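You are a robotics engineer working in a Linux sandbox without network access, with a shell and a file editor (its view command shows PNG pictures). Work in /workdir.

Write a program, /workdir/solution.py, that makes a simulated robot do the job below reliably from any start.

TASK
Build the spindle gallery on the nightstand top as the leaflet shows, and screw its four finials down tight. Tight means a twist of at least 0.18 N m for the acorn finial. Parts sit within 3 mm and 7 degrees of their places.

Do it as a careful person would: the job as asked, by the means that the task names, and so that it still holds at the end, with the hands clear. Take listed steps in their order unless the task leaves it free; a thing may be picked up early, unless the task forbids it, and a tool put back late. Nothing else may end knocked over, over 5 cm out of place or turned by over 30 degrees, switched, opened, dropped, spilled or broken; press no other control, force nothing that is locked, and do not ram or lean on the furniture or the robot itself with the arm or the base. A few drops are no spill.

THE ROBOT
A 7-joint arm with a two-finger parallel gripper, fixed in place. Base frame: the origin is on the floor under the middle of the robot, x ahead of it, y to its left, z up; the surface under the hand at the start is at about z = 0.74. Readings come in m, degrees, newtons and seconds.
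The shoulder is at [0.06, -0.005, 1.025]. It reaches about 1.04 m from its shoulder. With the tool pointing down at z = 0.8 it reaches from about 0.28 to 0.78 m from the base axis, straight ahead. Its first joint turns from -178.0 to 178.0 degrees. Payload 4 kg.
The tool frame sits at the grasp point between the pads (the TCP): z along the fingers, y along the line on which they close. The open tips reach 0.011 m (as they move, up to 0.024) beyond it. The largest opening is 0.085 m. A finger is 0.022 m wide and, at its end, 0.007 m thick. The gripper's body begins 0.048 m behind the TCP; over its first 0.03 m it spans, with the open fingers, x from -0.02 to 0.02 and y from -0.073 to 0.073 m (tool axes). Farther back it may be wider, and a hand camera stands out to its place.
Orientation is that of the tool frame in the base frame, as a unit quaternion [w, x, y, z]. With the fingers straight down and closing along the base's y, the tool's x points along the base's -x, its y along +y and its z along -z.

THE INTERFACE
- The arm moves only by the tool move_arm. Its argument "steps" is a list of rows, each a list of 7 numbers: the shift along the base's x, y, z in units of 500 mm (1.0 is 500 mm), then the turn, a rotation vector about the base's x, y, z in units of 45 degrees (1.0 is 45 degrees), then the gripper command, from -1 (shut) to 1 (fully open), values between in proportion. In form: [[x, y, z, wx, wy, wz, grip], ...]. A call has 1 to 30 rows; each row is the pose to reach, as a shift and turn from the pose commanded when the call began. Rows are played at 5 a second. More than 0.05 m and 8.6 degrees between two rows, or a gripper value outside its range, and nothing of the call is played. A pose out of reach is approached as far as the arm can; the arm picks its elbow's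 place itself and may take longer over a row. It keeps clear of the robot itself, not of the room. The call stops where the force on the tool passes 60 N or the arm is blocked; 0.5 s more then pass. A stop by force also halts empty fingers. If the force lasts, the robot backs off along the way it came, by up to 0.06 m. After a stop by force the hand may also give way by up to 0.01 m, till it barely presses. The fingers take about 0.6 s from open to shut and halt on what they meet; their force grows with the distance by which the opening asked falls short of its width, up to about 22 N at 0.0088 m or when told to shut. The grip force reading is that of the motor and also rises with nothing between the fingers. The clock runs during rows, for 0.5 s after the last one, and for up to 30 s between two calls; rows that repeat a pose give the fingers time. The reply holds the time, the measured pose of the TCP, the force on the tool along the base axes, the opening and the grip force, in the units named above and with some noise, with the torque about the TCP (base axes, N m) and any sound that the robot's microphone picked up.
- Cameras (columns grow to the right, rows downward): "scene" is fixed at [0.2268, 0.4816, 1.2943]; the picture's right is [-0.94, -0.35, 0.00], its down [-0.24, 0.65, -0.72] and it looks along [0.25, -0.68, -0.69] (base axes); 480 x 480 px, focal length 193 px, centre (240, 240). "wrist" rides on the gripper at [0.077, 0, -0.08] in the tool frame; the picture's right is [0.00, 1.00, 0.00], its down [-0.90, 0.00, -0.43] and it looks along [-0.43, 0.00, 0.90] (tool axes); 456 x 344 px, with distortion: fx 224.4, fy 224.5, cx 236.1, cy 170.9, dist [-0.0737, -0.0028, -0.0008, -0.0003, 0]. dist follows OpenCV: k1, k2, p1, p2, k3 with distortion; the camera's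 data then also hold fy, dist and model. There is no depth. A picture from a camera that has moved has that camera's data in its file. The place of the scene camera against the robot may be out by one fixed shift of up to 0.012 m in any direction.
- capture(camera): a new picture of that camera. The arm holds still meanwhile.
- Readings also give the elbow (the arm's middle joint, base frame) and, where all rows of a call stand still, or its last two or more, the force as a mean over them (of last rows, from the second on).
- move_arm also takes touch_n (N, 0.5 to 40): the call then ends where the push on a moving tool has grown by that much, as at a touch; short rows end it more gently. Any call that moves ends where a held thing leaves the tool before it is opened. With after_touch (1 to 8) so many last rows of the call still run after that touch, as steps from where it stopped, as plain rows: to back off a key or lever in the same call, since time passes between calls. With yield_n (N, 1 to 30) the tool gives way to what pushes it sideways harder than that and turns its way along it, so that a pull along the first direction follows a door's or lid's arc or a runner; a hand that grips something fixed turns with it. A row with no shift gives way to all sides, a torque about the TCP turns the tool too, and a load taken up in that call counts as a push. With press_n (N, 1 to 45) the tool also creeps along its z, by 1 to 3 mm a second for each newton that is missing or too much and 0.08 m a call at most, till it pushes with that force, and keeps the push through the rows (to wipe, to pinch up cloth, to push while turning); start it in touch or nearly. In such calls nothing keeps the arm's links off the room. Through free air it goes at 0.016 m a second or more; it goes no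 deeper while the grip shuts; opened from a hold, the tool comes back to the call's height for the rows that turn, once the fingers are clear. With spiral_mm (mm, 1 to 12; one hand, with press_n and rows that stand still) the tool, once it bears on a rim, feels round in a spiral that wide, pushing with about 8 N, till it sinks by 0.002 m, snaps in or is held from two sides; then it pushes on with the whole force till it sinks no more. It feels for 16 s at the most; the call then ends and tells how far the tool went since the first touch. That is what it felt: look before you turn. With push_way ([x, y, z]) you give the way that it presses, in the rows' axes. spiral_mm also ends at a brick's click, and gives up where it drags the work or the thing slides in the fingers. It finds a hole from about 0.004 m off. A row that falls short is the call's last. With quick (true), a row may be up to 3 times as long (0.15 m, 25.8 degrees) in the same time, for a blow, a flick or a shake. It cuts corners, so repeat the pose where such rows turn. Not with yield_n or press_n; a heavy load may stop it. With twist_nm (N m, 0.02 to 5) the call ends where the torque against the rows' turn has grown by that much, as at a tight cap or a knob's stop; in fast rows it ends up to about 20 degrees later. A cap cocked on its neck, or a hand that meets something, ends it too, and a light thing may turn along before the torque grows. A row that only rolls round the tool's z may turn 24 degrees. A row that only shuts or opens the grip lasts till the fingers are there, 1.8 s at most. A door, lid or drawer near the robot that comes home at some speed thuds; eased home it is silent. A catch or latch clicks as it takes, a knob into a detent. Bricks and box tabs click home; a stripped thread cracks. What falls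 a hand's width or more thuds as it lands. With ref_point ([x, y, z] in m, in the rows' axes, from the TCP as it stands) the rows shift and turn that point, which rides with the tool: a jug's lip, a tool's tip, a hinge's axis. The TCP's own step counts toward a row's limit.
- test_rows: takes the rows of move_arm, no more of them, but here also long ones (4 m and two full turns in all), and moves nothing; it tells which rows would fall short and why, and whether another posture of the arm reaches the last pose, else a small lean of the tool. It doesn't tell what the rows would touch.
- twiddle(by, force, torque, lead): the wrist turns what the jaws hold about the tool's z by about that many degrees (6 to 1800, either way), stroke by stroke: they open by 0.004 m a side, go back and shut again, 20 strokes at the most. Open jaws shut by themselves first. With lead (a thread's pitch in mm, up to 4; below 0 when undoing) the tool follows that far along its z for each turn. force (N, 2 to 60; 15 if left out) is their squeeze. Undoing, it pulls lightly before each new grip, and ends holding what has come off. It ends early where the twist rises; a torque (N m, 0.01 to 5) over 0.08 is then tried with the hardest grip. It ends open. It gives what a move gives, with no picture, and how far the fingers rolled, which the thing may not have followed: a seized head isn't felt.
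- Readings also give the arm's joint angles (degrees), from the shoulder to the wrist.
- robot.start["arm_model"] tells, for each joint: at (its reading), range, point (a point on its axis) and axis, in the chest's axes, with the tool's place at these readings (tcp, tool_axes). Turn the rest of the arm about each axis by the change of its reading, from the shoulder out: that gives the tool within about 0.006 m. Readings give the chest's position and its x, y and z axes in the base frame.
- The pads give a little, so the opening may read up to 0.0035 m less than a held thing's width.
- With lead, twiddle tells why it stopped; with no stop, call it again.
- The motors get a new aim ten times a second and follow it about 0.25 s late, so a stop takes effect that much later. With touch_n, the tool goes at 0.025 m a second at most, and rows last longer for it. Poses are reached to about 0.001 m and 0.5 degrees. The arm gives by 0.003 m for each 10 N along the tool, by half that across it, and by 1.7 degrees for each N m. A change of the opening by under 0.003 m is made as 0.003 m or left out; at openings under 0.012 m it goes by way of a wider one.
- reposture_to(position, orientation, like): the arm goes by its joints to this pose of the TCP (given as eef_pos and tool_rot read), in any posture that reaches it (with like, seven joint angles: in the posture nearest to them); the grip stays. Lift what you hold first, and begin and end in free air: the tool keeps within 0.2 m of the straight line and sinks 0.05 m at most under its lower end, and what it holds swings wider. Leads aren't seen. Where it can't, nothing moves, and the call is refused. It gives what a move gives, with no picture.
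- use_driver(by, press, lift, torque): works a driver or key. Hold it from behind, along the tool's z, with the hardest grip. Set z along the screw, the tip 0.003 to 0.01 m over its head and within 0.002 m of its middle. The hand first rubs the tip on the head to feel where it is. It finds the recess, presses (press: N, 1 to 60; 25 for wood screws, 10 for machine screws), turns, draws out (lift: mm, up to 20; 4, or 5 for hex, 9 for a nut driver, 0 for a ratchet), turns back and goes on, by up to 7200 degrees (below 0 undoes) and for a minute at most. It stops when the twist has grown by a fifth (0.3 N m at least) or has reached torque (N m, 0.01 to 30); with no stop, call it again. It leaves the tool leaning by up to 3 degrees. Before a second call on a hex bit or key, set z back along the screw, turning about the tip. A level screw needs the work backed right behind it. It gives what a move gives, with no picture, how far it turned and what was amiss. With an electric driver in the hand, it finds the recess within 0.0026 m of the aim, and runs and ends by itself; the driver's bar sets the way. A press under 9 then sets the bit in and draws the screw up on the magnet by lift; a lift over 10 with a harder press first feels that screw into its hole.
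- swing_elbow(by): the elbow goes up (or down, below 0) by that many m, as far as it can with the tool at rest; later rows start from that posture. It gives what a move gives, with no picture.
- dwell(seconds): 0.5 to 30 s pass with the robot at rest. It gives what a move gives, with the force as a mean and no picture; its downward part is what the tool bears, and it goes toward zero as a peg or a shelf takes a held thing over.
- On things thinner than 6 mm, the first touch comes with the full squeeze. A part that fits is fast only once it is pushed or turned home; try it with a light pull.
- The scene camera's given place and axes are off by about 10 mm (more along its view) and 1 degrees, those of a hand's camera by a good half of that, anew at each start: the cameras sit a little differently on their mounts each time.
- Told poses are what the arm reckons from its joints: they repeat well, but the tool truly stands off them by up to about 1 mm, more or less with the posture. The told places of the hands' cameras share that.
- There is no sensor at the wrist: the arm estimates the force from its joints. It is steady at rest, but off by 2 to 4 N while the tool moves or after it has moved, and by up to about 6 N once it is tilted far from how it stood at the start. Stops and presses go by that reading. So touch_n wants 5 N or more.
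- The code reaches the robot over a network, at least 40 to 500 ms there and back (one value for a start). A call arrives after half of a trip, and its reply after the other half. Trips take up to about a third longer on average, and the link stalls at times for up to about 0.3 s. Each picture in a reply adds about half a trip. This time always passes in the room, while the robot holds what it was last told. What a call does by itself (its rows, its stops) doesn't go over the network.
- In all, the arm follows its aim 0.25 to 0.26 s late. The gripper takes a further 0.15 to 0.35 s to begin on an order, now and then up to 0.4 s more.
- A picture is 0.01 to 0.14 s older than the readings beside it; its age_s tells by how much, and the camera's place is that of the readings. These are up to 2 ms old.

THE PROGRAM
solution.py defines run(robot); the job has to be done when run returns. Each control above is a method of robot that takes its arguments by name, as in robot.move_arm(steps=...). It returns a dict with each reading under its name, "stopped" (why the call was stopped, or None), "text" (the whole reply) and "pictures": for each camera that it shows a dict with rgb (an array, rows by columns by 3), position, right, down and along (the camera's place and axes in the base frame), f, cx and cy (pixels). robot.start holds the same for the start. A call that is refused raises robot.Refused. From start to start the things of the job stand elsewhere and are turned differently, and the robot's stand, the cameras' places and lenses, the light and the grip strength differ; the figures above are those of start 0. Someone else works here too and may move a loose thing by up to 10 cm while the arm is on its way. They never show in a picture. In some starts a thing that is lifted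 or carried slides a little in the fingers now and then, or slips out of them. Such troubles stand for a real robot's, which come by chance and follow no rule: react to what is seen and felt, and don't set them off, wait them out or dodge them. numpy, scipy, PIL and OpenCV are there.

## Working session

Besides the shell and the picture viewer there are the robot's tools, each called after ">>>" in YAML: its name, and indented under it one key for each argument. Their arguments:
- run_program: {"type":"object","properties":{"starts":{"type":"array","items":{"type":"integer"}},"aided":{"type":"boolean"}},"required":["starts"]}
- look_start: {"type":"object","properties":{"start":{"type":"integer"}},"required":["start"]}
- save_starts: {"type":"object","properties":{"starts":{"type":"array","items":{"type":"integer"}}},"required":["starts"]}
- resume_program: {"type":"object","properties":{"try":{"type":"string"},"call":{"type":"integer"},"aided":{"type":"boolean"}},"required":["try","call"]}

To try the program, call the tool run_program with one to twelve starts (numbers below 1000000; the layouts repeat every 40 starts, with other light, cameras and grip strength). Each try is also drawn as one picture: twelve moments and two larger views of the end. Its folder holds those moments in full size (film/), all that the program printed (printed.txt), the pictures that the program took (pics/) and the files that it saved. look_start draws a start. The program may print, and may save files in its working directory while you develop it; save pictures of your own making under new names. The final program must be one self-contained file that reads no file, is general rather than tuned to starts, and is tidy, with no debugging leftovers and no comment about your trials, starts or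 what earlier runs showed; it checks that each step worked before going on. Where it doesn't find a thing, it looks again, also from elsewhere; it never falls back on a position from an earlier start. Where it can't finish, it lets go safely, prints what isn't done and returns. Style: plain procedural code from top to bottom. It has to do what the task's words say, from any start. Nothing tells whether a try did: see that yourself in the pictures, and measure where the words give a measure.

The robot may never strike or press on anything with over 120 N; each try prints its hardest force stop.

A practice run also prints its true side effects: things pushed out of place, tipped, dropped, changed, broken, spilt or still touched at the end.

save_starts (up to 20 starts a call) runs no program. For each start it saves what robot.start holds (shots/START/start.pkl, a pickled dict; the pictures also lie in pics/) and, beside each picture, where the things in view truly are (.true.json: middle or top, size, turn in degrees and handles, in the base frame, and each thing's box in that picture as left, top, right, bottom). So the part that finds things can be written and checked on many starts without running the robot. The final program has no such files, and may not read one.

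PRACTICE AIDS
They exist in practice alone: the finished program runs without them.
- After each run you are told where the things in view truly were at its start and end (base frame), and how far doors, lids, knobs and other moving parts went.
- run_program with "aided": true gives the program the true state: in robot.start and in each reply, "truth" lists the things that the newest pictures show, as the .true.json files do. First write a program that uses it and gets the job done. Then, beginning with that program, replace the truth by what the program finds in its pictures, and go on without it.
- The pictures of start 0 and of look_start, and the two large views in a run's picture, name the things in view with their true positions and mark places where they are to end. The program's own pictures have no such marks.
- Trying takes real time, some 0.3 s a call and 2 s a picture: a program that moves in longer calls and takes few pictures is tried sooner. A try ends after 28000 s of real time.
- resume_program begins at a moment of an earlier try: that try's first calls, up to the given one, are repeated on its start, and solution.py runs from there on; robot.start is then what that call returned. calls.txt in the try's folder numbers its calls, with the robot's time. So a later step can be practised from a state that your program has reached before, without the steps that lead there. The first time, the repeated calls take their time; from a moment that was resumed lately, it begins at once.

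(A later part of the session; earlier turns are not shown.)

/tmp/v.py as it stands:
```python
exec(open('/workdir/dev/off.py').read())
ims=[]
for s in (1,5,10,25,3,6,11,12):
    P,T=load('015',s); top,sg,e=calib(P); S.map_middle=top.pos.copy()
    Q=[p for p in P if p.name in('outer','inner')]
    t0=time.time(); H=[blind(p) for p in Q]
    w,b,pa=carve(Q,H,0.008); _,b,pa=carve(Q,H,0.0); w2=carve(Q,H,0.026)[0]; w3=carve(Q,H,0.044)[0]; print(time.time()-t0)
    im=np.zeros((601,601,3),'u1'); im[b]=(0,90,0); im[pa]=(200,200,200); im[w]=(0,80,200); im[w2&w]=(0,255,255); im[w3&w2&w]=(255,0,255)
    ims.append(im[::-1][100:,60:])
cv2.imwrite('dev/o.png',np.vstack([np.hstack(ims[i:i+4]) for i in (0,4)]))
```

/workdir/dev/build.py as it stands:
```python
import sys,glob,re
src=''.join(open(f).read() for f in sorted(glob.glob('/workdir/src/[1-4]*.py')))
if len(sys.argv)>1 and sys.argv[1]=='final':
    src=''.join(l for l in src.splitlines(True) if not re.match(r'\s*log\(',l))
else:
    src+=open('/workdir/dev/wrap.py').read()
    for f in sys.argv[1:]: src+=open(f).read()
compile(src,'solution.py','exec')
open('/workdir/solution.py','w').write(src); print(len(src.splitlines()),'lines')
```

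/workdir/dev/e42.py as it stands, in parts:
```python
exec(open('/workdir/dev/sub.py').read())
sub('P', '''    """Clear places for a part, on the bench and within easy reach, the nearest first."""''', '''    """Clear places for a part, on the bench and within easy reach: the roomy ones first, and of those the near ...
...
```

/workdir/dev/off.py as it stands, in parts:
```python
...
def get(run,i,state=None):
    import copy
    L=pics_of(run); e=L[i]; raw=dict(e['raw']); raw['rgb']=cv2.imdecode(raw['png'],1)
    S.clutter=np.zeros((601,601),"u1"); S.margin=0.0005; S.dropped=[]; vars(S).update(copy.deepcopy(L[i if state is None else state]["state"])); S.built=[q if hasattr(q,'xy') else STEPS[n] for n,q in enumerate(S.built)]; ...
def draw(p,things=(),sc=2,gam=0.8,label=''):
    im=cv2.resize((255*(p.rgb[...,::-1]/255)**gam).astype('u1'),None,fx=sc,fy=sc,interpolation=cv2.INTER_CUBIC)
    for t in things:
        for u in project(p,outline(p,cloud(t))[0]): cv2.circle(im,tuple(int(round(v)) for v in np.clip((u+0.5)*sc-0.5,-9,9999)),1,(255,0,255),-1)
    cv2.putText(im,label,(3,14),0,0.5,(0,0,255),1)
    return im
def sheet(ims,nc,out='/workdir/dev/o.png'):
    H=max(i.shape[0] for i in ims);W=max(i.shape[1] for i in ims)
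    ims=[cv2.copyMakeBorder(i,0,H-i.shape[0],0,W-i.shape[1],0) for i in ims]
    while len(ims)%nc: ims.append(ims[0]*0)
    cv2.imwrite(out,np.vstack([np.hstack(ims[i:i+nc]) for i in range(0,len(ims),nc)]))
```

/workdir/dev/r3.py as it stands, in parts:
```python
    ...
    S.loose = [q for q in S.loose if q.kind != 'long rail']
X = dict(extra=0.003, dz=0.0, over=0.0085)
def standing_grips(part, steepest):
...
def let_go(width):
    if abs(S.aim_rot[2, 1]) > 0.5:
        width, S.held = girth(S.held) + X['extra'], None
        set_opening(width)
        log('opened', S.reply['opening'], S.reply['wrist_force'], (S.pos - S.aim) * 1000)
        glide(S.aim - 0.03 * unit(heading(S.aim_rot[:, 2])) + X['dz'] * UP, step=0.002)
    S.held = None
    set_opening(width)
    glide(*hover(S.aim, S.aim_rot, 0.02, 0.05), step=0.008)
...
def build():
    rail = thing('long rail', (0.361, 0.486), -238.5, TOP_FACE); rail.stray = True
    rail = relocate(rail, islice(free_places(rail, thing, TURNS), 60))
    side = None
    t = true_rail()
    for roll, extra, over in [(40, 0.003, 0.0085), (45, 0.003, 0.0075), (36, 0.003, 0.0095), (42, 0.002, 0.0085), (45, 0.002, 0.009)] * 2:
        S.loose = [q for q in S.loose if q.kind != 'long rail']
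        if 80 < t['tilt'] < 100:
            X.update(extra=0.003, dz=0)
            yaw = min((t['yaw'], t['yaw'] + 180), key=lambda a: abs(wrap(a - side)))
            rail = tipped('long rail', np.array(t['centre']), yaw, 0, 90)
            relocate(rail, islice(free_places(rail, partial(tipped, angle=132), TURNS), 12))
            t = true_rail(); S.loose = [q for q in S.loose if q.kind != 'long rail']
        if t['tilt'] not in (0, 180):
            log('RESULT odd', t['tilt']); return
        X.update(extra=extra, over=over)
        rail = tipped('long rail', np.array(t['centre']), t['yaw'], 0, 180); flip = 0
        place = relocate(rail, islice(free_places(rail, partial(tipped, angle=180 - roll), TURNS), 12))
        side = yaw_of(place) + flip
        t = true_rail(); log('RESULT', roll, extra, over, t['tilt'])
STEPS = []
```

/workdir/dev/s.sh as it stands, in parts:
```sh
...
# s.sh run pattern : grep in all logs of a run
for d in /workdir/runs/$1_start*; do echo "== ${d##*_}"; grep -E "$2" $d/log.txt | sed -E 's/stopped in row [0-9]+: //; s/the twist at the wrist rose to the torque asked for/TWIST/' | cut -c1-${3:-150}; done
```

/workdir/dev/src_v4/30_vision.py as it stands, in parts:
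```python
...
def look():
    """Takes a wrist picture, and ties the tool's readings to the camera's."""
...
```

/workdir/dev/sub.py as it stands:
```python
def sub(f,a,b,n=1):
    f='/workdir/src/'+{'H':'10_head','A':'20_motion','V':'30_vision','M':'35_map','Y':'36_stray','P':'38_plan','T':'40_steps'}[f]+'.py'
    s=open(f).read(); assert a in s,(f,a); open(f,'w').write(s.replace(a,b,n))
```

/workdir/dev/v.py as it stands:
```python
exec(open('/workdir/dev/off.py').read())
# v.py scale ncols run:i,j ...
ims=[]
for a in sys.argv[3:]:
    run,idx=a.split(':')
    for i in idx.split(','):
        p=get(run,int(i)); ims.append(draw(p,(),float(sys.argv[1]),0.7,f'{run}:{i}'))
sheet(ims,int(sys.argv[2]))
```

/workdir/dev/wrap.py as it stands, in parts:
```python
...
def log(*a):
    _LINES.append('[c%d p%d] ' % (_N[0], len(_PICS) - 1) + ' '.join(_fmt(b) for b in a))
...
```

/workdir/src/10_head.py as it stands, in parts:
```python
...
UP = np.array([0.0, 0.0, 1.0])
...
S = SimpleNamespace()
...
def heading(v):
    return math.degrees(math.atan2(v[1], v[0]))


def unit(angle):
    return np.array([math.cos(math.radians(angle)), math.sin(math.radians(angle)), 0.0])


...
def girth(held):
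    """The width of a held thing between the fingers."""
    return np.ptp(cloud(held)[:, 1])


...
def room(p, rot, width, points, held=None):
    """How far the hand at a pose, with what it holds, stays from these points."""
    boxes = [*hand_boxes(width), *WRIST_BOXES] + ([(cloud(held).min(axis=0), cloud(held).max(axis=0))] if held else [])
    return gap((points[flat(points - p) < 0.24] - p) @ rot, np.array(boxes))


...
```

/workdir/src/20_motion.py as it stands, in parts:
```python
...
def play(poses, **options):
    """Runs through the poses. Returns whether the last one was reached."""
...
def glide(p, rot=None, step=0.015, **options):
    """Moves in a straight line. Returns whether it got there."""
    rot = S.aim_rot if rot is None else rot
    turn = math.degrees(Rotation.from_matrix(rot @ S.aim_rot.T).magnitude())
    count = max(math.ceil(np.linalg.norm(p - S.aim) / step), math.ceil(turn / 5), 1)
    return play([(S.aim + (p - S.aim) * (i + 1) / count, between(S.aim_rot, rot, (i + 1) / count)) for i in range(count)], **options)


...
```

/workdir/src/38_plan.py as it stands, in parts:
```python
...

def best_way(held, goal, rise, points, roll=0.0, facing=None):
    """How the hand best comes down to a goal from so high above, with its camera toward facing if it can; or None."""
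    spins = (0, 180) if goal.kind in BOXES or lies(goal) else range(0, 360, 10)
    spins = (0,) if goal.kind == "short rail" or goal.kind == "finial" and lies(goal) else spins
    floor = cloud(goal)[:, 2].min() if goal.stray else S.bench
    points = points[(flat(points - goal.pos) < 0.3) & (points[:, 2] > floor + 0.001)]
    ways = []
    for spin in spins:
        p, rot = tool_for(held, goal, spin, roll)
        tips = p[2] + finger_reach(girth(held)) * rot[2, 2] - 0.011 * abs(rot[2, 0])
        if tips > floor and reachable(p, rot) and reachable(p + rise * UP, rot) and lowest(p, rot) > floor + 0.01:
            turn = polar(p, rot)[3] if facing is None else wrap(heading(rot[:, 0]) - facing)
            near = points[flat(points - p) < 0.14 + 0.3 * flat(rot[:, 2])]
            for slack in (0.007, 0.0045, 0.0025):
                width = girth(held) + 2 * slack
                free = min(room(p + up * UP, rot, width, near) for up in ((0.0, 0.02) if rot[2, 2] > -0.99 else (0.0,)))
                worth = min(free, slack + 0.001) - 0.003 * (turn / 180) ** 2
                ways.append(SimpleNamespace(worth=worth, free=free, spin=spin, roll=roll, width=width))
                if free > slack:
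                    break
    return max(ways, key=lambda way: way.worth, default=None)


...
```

View /workdir/dev/o.png

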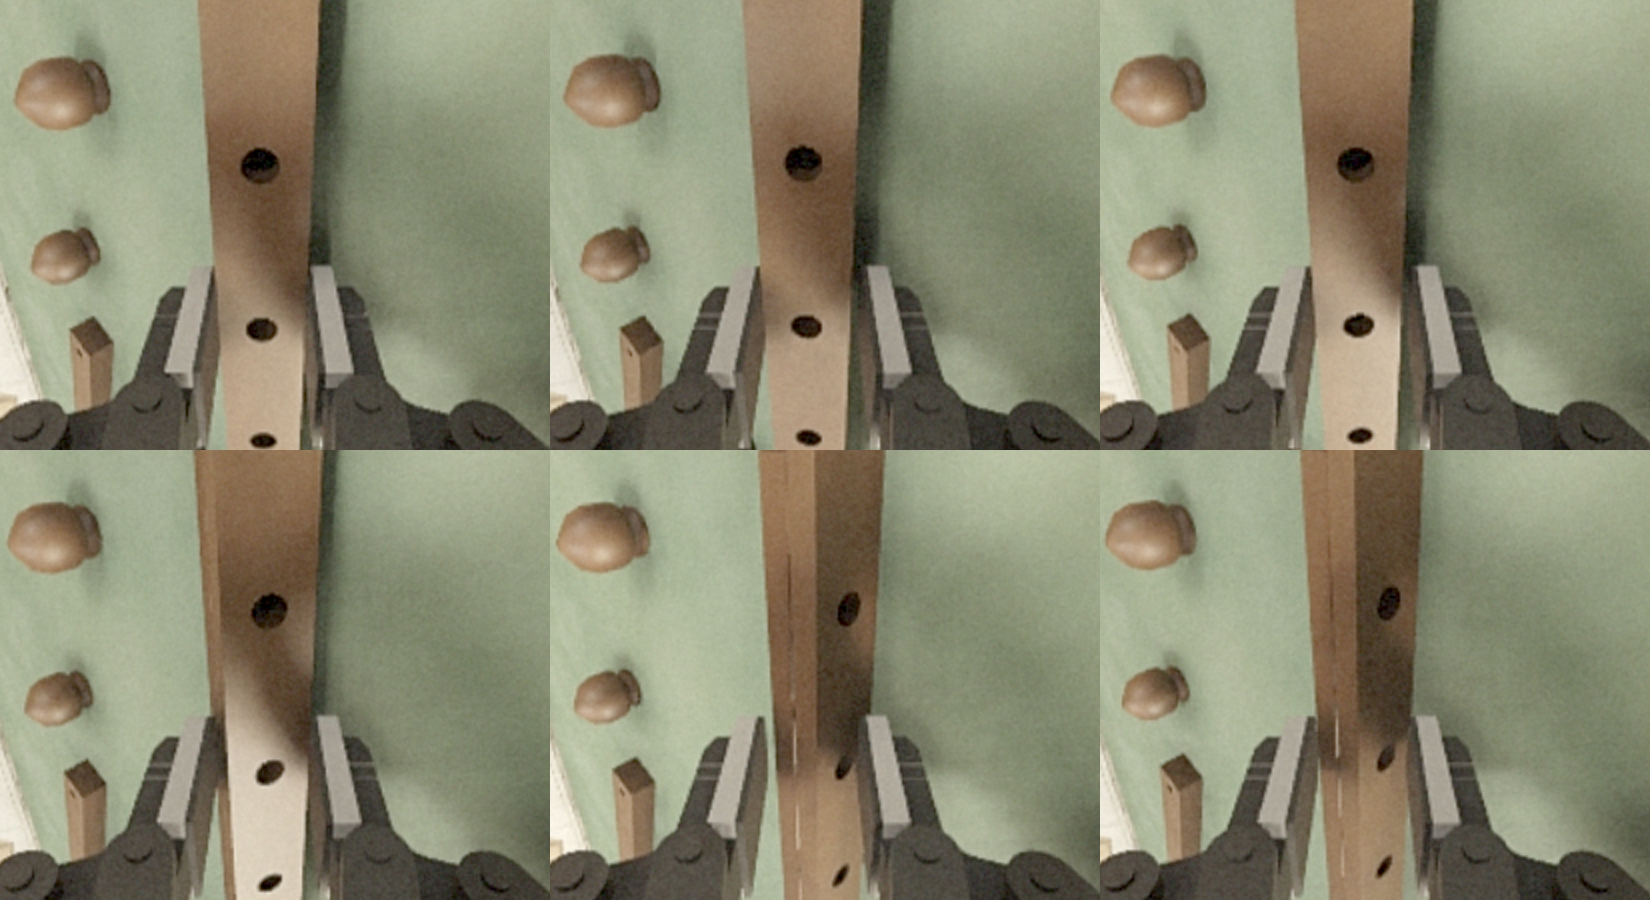

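```bash
cd /workdir && python3 dev/v.py 0.6 5 040_start18:4,7,10,13,16,19,22,28,31,34
```

```text
(no output)
```

View /workdir/dev/o.png

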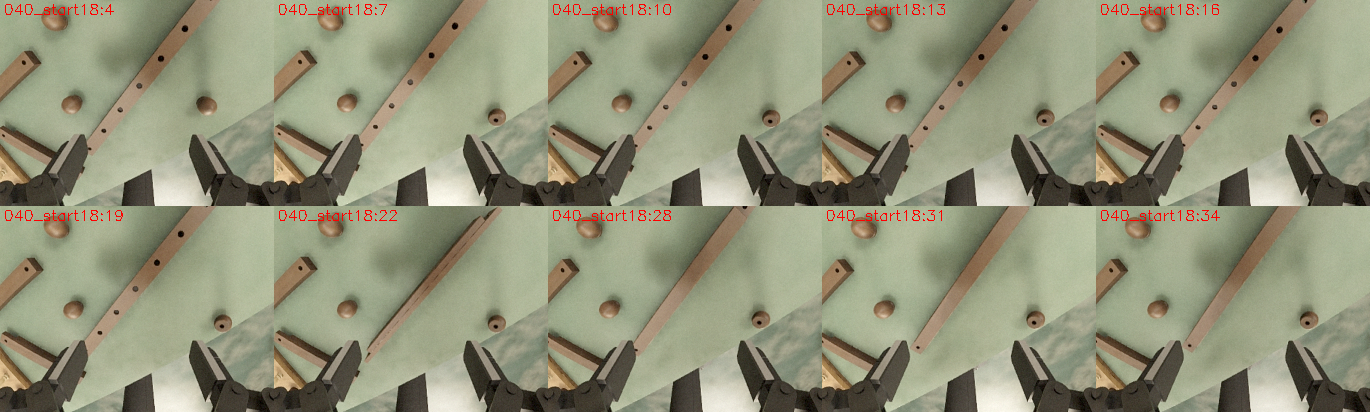

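```bash
cd /workdir && cat > dev/e43.py <<'EOF'
exec(open('/workdir/dev/sub.py').read())
sub('P', '''            for slack in (0.007, 0.0045, 0.0025):
                width = girth(held) + 2 * slack
                free = min(room(p + up * UP, rot, width, near) for up in ((0.0, 0.02) if rot[2, 2] > -0.99 else (0.0,)))
''', '''            path = [p] + [p + 0.02 * UP] * bool(rot[2, 2] > -0.99) + [p - 0.02 * unit(heading(rot[:, 2]))] * on_edge(rot)
            for slack in (0.007, 0.0045, 0.0025):
                width = girth(held) + 2 * slack
                free = min(room(point, rot, width, near) for point in path)
''')
sub('P', '''def best_way(''', '''def on_edge(rot):
    """Whether the hand is rolled so far that one finger is under what it holds."""
    return bool(abs(rot[2, 1]) > 0.5)


def best_way(''')
s=open('/workdir/dev/r3.py').read()
s=s.replace("""        glide(S.aim - 0.03 * unit(heading(S.aim_rot[:, 2])) + X['dz'] * UP, step=0.002)
""","""        back = -unit(heading(S.aim_rot[:, 2]))
        play([(S.aim + 0.001 * (a * back + b * UP), S.aim_rot) for a, b in PATHS[X['path']]])
""").replace("X = dict(", """PATHS = dict(rise=[(a, min(0.35 * a, 1.6)) for a in range(1, 19)], slow=[(a / 2, 0) for a in range(1, 37)],
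             wiggle=[(a, 1.2 * (a // 2 % 2)) for a in range(1, 19)], rise2=[(a, min(0.5 * a, 2.8)) for a in range(1, 19)])
X = dict(path='slow', """).replace("for roll, extra, over in [(40, 0.003, 0.0085), (45, 0.003, 0.0075), (36, 0.003, 0.0095), (42, 0.002, 0.0085), (45, 0.002, 0.009)] * 2:","for roll, extra, over, path in [(42, 0.003, 0.0085, q) for q in PATHS] * 4:").replace("X.update(extra=extra, over=over)","X.update(extra=extra, over=over, path=path)").replace("roll, extra, over, t['tilt']","roll, path, t['tilt']")
open('/workdir/dev/r5.py','w').write(s)
EOF
python3 dev/e43.py; python3 dev/build.py dev/r5.py
```

```text
1772 lines
```

>>> resume_program:
  try: "033_start18"
  call: 661
  aided: false

```text
start 18: the program ran to its end; ended at 2556 s after 555 calls; force stops 0; side effects: none; picture: runs/042_start18/film.png
truly, at the start (base frame, m): nightstand top middle [0.405, 0.475, 0.787], turned -58.0 degrees; corner post middle [0.6, 0.122, 0.765], turned 85.0 degrees; corner post middle [0.638, 0.066, 0.765], turned 48.0 degrees; corner post middle [0.566, 0.172, 0.765], turned 151.0 degrees; corner post middle [0.674, 0.348, 0.765], turned -80.0 degrees; turned spindle middle [0.088, 0.612, 0.783], turned -45.0 degrees; turned spindle middle [0.12, 0.58, 0.783], turned -45.0 degrees; turned spindle middle [0.152, 0.548, 0.783], turned -45.0 degrees; turned spindle middle [0.12, 0.644, 0.783], turned -45.0 degrees; turned spindle middle [0.152, 0.612, 0.783], turned -45.0 degrees; turned spindle middle [0.184, 0.58, 0.783], turned -45.0 degrees; turned spindle middle [0.152, 0.675, 0.783], turned -45.0 degrees; turned spindle middle [0.184, 0.644, 0.783], turned -45.0 degrees; turned spindle middle [0.215, 0.612, 0.783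], turned -45.0 degrees; long rail middle [0.267, 0.397, 0.748], turned -45.0 degrees; short rail middle [0.518, 0.261, 0.748], turned 65.0 degrees
truly, at the end (base frame, m): nightstand top middle [0.405, 0.475, 0.787], turned -58.0 degrees; corner post middle [0.538, 0.4, 0.783], turned 81.0 degrees; corner post middle [0.271, 0.551, 0.783], turned 175.0 degrees; corner post middle [0.393, 0.628, 0.783], turned -148.0 degrees; corner post middle [0.416, 0.323, 0.783], turned 145.0 degrees; turned spindle middle [0.49, 0.476, 0.783], turned -63.0 degrees; turned spindle middle [0.441, 0.552, 0.783], turned -63.0 degrees; turned spindle middle [0.417, 0.59, 0.783], turned -53.0 degrees; turned spindle middle [0.344, 0.597, 0.784], turned -72.0 degrees; turned spindle middle [0.514, 0.438, 0.783], turned -52.0 degrees; turned spindle middle [0.465, 0.514, 0.783], turned -63.0 degrees; turned spindle middle [0.497, 0.374, 0.783], turned -83.0 degrees; turned spindle middle [0.3, 0.671, 0.747], turned -65.0 degrees; turned spindle middle [0.457, 0.349, 0.783], turned 176.0 degrees; long rail middle [0.651, 0.092, 0.748], turned 154.0 degrees; short rail middle [0.518, 0.261, 0.748], turned 65.0 degrees
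13 built; 0 troubles; [c555 p70] END 2556.3 cpu 11.3
```

```bash
cd /workdir; grep -E "RESULT|Error|TROUBLE" runs/042_start18/log.txt | cut -c1-100 | sed -E 's/long rail None//; s/stopped in row//' | head -60
```

```text
[c43 p7] RESULT 42 rise 90
[c97 p13] RESULT 42 slow 180
[c123 p16] RESULT 42 wiggle 180
[c152 p19] RESULT 42 rise2 90
[c205 p25] RESULT 42 rise 180
[c231 p28] RESULT 42 slow 180
[c252 p31] RESULT 42 wiggle 180
[c273 p34] RESULT 42 rise2 180
[c295 p37] RESULT 42 rise 180
[c323 p40] RESULT 42 slow 180
[c344 p43] RESULT 42 wiggle 90
[c386 p49] RESULT 42 rise2 90
[c436 p55] RESULT 42 rise 180
[c460 p58] RESULT 42 slow 90
[c508 p64] RESULT 42 wiggle 90
[c554 p70] RESULT 42 rise2 180
```

```bash
cd /workdir && python3 - <<'EOF'
s=open('dev/r5.py').read()
s=s.replace("""        play([(S.aim + 0.001 * (a * back + b * UP), S.aim_rot) for a, b in PATHS[X['path']]])
""","""        look(); start = S.aim
        for k in (0, 6, 12):
            play([(start + 0.001 * (a * back + b * UP), S.aim_rot) for a, b in PATHS[X['path']][k:k + 6]]); look()
        log('SEQ')
""").replace("for q in PATHS] * 4","for q in ['rise']] * 4")
open('dev/r6.py','w').write(s)
EOF
python3 dev/build.py dev/r6.py
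```

```text
1775 lines
```

>>> resume_program:
  try: "033_start18"
  call: 661
  aided: false

```text
start 18: the program ran to its end; ended at 1622 s after 167 calls; force stops 0; side effects: none; picture: runs/043_start18/film.png
truly, at the start (base frame, m): nightstand top middle [0.405, 0.475, 0.787], turned -58.0 degrees; corner post middle [0.6, 0.122, 0.765], turned 85.0 degrees; corner post middle [0.638, 0.066, 0.765], turned 48.0 degrees; corner post middle [0.566, 0.172, 0.765], turned 151.0 degrees; corner post middle [0.674, 0.348, 0.765], turned -80.0 degrees; turned spindle middle [0.088, 0.612, 0.783], turned -45.0 degrees; turned spindle middle [0.12, 0.58, 0.783], turned -45.0 degrees; turned spindle middle [0.152, 0.548, 0.783], turned -45.0 degrees; turned spindle middle [0.12, 0.644, 0.783], turned -45.0 degrees; turned spindle middle [0.152, 0.612, 0.783], turned -45.0 degrees; turned spindle middle [0.184, 0.58, 0.783], turned -45.0 degrees; turned spindle middle [0.152, 0.675, 0.783], turned -45.0 degrees; turned spindle middle [0.184, 0.644, 0.783], turned -45.0 degrees; turned spindle middle [0.215, 0.612, 0.783], turned -45.0 degrees; long rail middle [0.267, 0.397, 0.748], turned -45.0 degrees; short rail middle [0.518, 0.261, 0.748], turned 65.0 degrees
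truly, at the end (base frame, m): nightstand top middle [0.405, 0.475, 0.787], turned -58.0 degrees; corner post middle [0.538, 0.4, 0.783], turned 81.0 degrees; corner post middle [0.271, 0.551, 0.783], turned 175.0 degrees; corner post middle [0.393, 0.628, 0.783], turned -148.0 degrees; corner post middle [0.416, 0.323, 0.783], turned 145.0 degrees; turned spindle middle [0.49, 0.476, 0.783], turned -63.0 degrees; turned spindle middle [0.441, 0.552, 0.783], turned -63.0 degrees; turned spindle middle [0.417, 0.59, 0.783], turned -53.0 degrees; turned spindle middle [0.344, 0.597, 0.784], turned -72.0 degrees; turned spindle middle [0.514, 0.438, 0.783], turned -52.0 degrees; turned spindle middle [0.465, 0.514, 0.783], turned -63.0 degrees; turned spindle middle [0.497, 0.374, 0.783], turned -83.0 degrees; turned spindle middle [0.3, 0.671, 0.747], turned -65.0 degrees; turned spindle middle [0.457, 0.349, 0.783], turned 176.0 degrees; long rail middle [0.682, 0.087, 0.748], turned 151.0 degrees; short rail middle [0.518, 0.261, 0.748], turned 65.0 degrees
13 built; 0 troubles; [c167 p39] END 1622.3 cpu 3.8
```

```bash
cd /workdir && grep -E "RESULT|SEQ|Error|TROUBLE" runs/043_start18/log.txt | cut -c1-100; python3 - <<'EOF'
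exec(open('/workdir/dev/off.py').read())
import re
ims=[]; L=open('runs/043_start18/log.txt').read().split('\n'); last=None
for l in L:
    if 'SEQ' in l: last=int(re.search(r'p(\d+)',l)[1])
    if 'RESULT' in l:
        for i in range(last-3,last+1):
            p=get('043_start18',i); ims.append(draw(p,(),1.5,0.6,str(i))[190:410,220:490])
sheet(ims,4)
EOF
```

```text
[c43 p8] SEQ
[c52 p11] RESULT 42 rise 180
[c70 p15] SEQ
[c79 p18] RESULT 42 rise 90
[c102 p22] SEQ
[c130 p29] SEQ
[c139 p32] RESULT 42 rise 180
[c157 p36] SEQ
[c166 p39] RESULT 42 rise 180
```

View /workdir/dev/o.png

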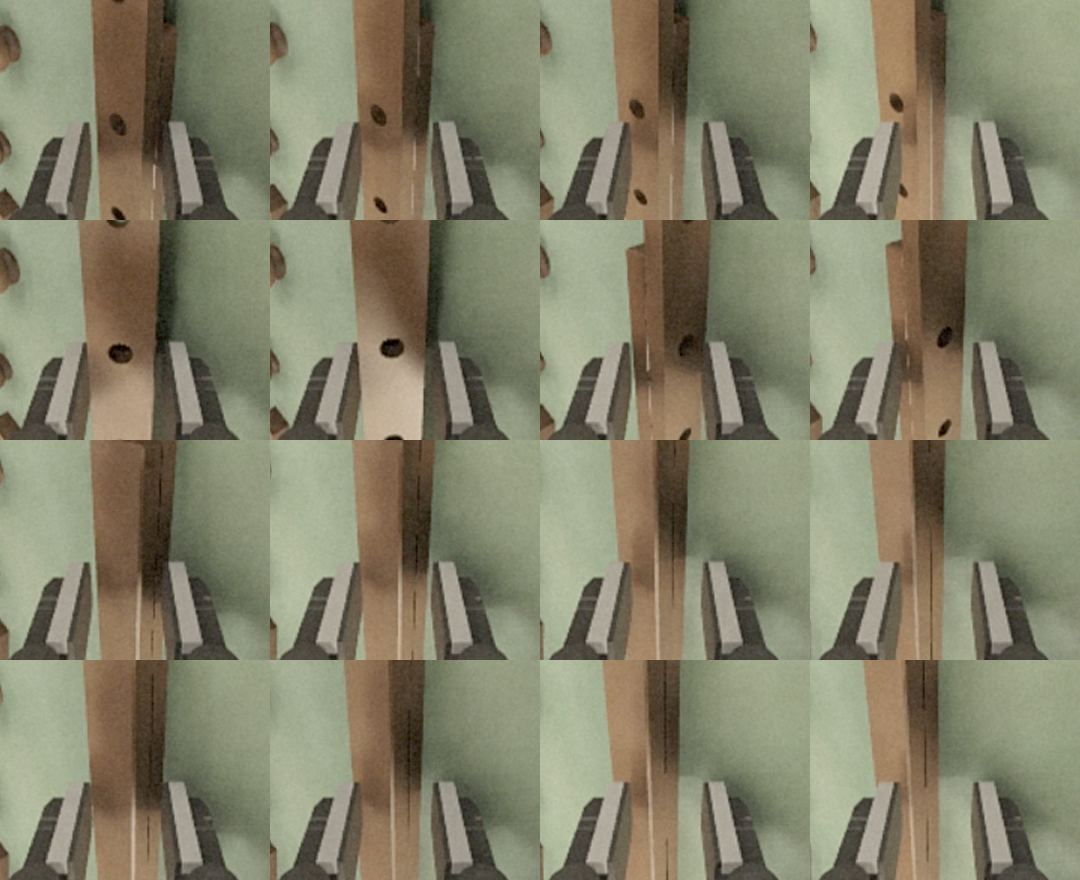

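```bash
cd /workdir && python3 - <<'EOF'
s=open('dev/r5.py').read()
s=s.replace("for roll, extra, over, path in [(42, 0.003, 0.0085, q) for q in PATHS] * 4:","for roll, extra, over, path in [(44, e, 0.009, q) for q in ('rise', 'ramp') for e in (0.0005, 0.0012)] * 4:").replace("PATHS = dict(","PATHS = dict(ramp=[(a, 0.25 * a) for a in range(1, 25)], ").replace("roll, path, t['tilt']","extra, path, t['tilt']")
open('dev/r5.py','w').write(s)
EOF
python3 dev/build.py dev/r5.py
```

```text
1772 lines
```

>>> resume_program:
  try: "033_start18"
  call: 661
  aided: false

```text
start 18: the program ran to its end; ended at 2166 s after 391 calls; force stops 0; side effects: none; picture: runs/044_start18/film.png
truly, at the start (base frame, m): nightstand top middle [0.405, 0.475, 0.787], turned -58.0 degrees; corner post middle [0.6, 0.122, 0.765], turned 85.0 degrees; corner post middle [0.638, 0.066, 0.765], turned 48.0 degrees; corner post middle [0.566, 0.172, 0.765], turned 151.0 degrees; corner post middle [0.674, 0.348, 0.765], turned -80.0 degrees; turned spindle middle [0.088, 0.612, 0.783], turned -45.0 degrees; turned spindle middle [0.12, 0.58, 0.783], turned -45.0 degrees; turned spindle middle [0.152, 0.548, 0.783], turned -45.0 degrees; turned spindle middle [0.12, 0.644, 0.783], turned -45.0 degrees; turned spindle middle [0.152, 0.612, 0.783], turned -45.0 degrees; turned spindle middle [0.184, 0.58, 0.783], turned -45.0 degrees; turned spindle middle [0.152, 0.675, 0.783], turned -45.0 degrees; turned spindle middle [0.184, 0.644, 0.783], turned -45.0 degrees; turned spindle middle [0.215, 0.612, 0.783], turned -45.0 degrees; long rail middle [0.267, 0.397, 0.748], turned -45.0 degrees; short rail middle [0.518, 0.261, 0.748], turned 65.0 degrees
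truly, at the end (base frame, m): nightstand top middle [0.405, 0.475, 0.787], turned -58.0 degrees; corner post middle [0.538, 0.4, 0.783], turned 81.0 degrees; corner post middle [0.271, 0.551, 0.783], turned 175.0 degrees; corner post middle [0.393, 0.628, 0.783], turned -148.0 degrees; corner post middle [0.416, 0.323, 0.783], turned 145.0 degrees; turned spindle middle [0.49, 0.476, 0.783], turned -63.0 degrees; turned spindle middle [0.441, 0.552, 0.783], turned -63.0 degrees; turned spindle middle [0.417, 0.59, 0.783], turned -53.0 degrees; turned spindle middle [0.344, 0.597, 0.784], turned -72.0 degrees; turned spindle middle [0.514, 0.438, 0.783], turned -52.0 degrees; turned spindle middle [0.465, 0.514, 0.783], turned -63.0 degrees; turned spindle middle [0.497, 0.374, 0.783], turned -83.0 degrees; turned spindle middle [0.3, 0.671, 0.747], turned -65.0 degrees; turned spindle middle [0.457, 0.349, 0.783], turned 176.0 degrees; long rail middle [0.676, 0.109, 0.751], turned 152.0 degrees; short rail middle [0.518, 0.261, 0.748], turned 65.0 degrees
13 built; 0 troubles; [c391 p52] END 2165.6 cpu 8.82
```

```bash
cd /workdir; grep -E "RESULT|Error|TROUBLE|opened" runs/044_start18/log.txt | grep -B1 RESULT | grep -v "^--" | cut -c1-60 | paste - - 
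```

```text
[c35 p4] opened 0.022 (1.7 0.7 1.1) [-0.56 -0.42 -0.21]	[c45 p7] RESULT 0.0005 rise 180
[c56 p7] opened 0.0227 (0.3 -0.8 0.3) [-0.21 -0.14 -0.28]	[c66 p10] RESULT 0.0012 rise 180
[c83 p10] opened 0.0223 (-1.2 -2.3 2.1) [-0.14  0.07 -0.28]	[c93 p13] RESULT 0.0005 ramp 180
[c104 p13] opened 0.023 (-0.5 -0.5 0.6) [-0.63 -0.07 -0.49]	[c114 p16] RESULT 0.0012 ramp 180
[c125 p16] opened 0.0223 (-0.1 0.8 4.1) [-0.56  0.28 -0.28]	[c135 p19] RESULT 0.0005 rise 180
[c149 p19] opened 0.0227 (-1.4 -1.8 2.9) [-0.35 -0.28 -0.07]	[c159 p22] RESULT 0.0012 rise 180
[c170 p22] opened 0.022 (-0.9 -1.8 3.3) [-0.77  0.42 -0.35]	[c180 p25] RESULT 0.0005 ramp 180
[c194 p25] opened 0.023 (0.6 0 3.2) [-0.56 -0.21 -0.07]	[c204 p28] RESULT 0.0012 ramp 180
[c215 p28] opened 0.0227 (-1.2 -0.3 3.1) [-0.21 -0.07 -0.28]	[c225 p31] RESULT 0.0005 rise 180
[c239 p31] opened 0.023 (-1.3 -0.4 1.8) [-0.21 -0.21  0.  ]	[c249 p34] RESULT 0.0012 rise 180
[c264 p34] opened 0.0223 (-0.4 1 1.6) [-0.35  0.14 -0.21]	[c274 p37] RESULT 0.0005 ramp 180
[c288 p37] opened 0.0227 (-0.8 -0.8 3.3) [-0.14 -0.14 -0.28]	[c298 p40] RESULT 0.0012 ramp 180
[c312 p40] opened 0.0223 (-1.2 -0.4 2.4) [-0.35  0.   -0.14]	[c322 p43] RESULT 0.0005 rise 180
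[c335 p43] opened 0.023 (0.8 0.2 2.8) [ 0.07  0.07 -0.21]	[c345 p46] RESULT 0.0012 rise 180
[c359 p46] opened 0.0223 (0.8 0.4 1.5) [-0.21 -0.14 -0.35]	[c369 p49] RESULT 0.0005 ramp 180
[c380 p49] opened 0.023 (0.4 -2.4 2.9) [-0.28 -0.21  0.21]	[c390 p52] RESULT 0.0012 ramp 90
```

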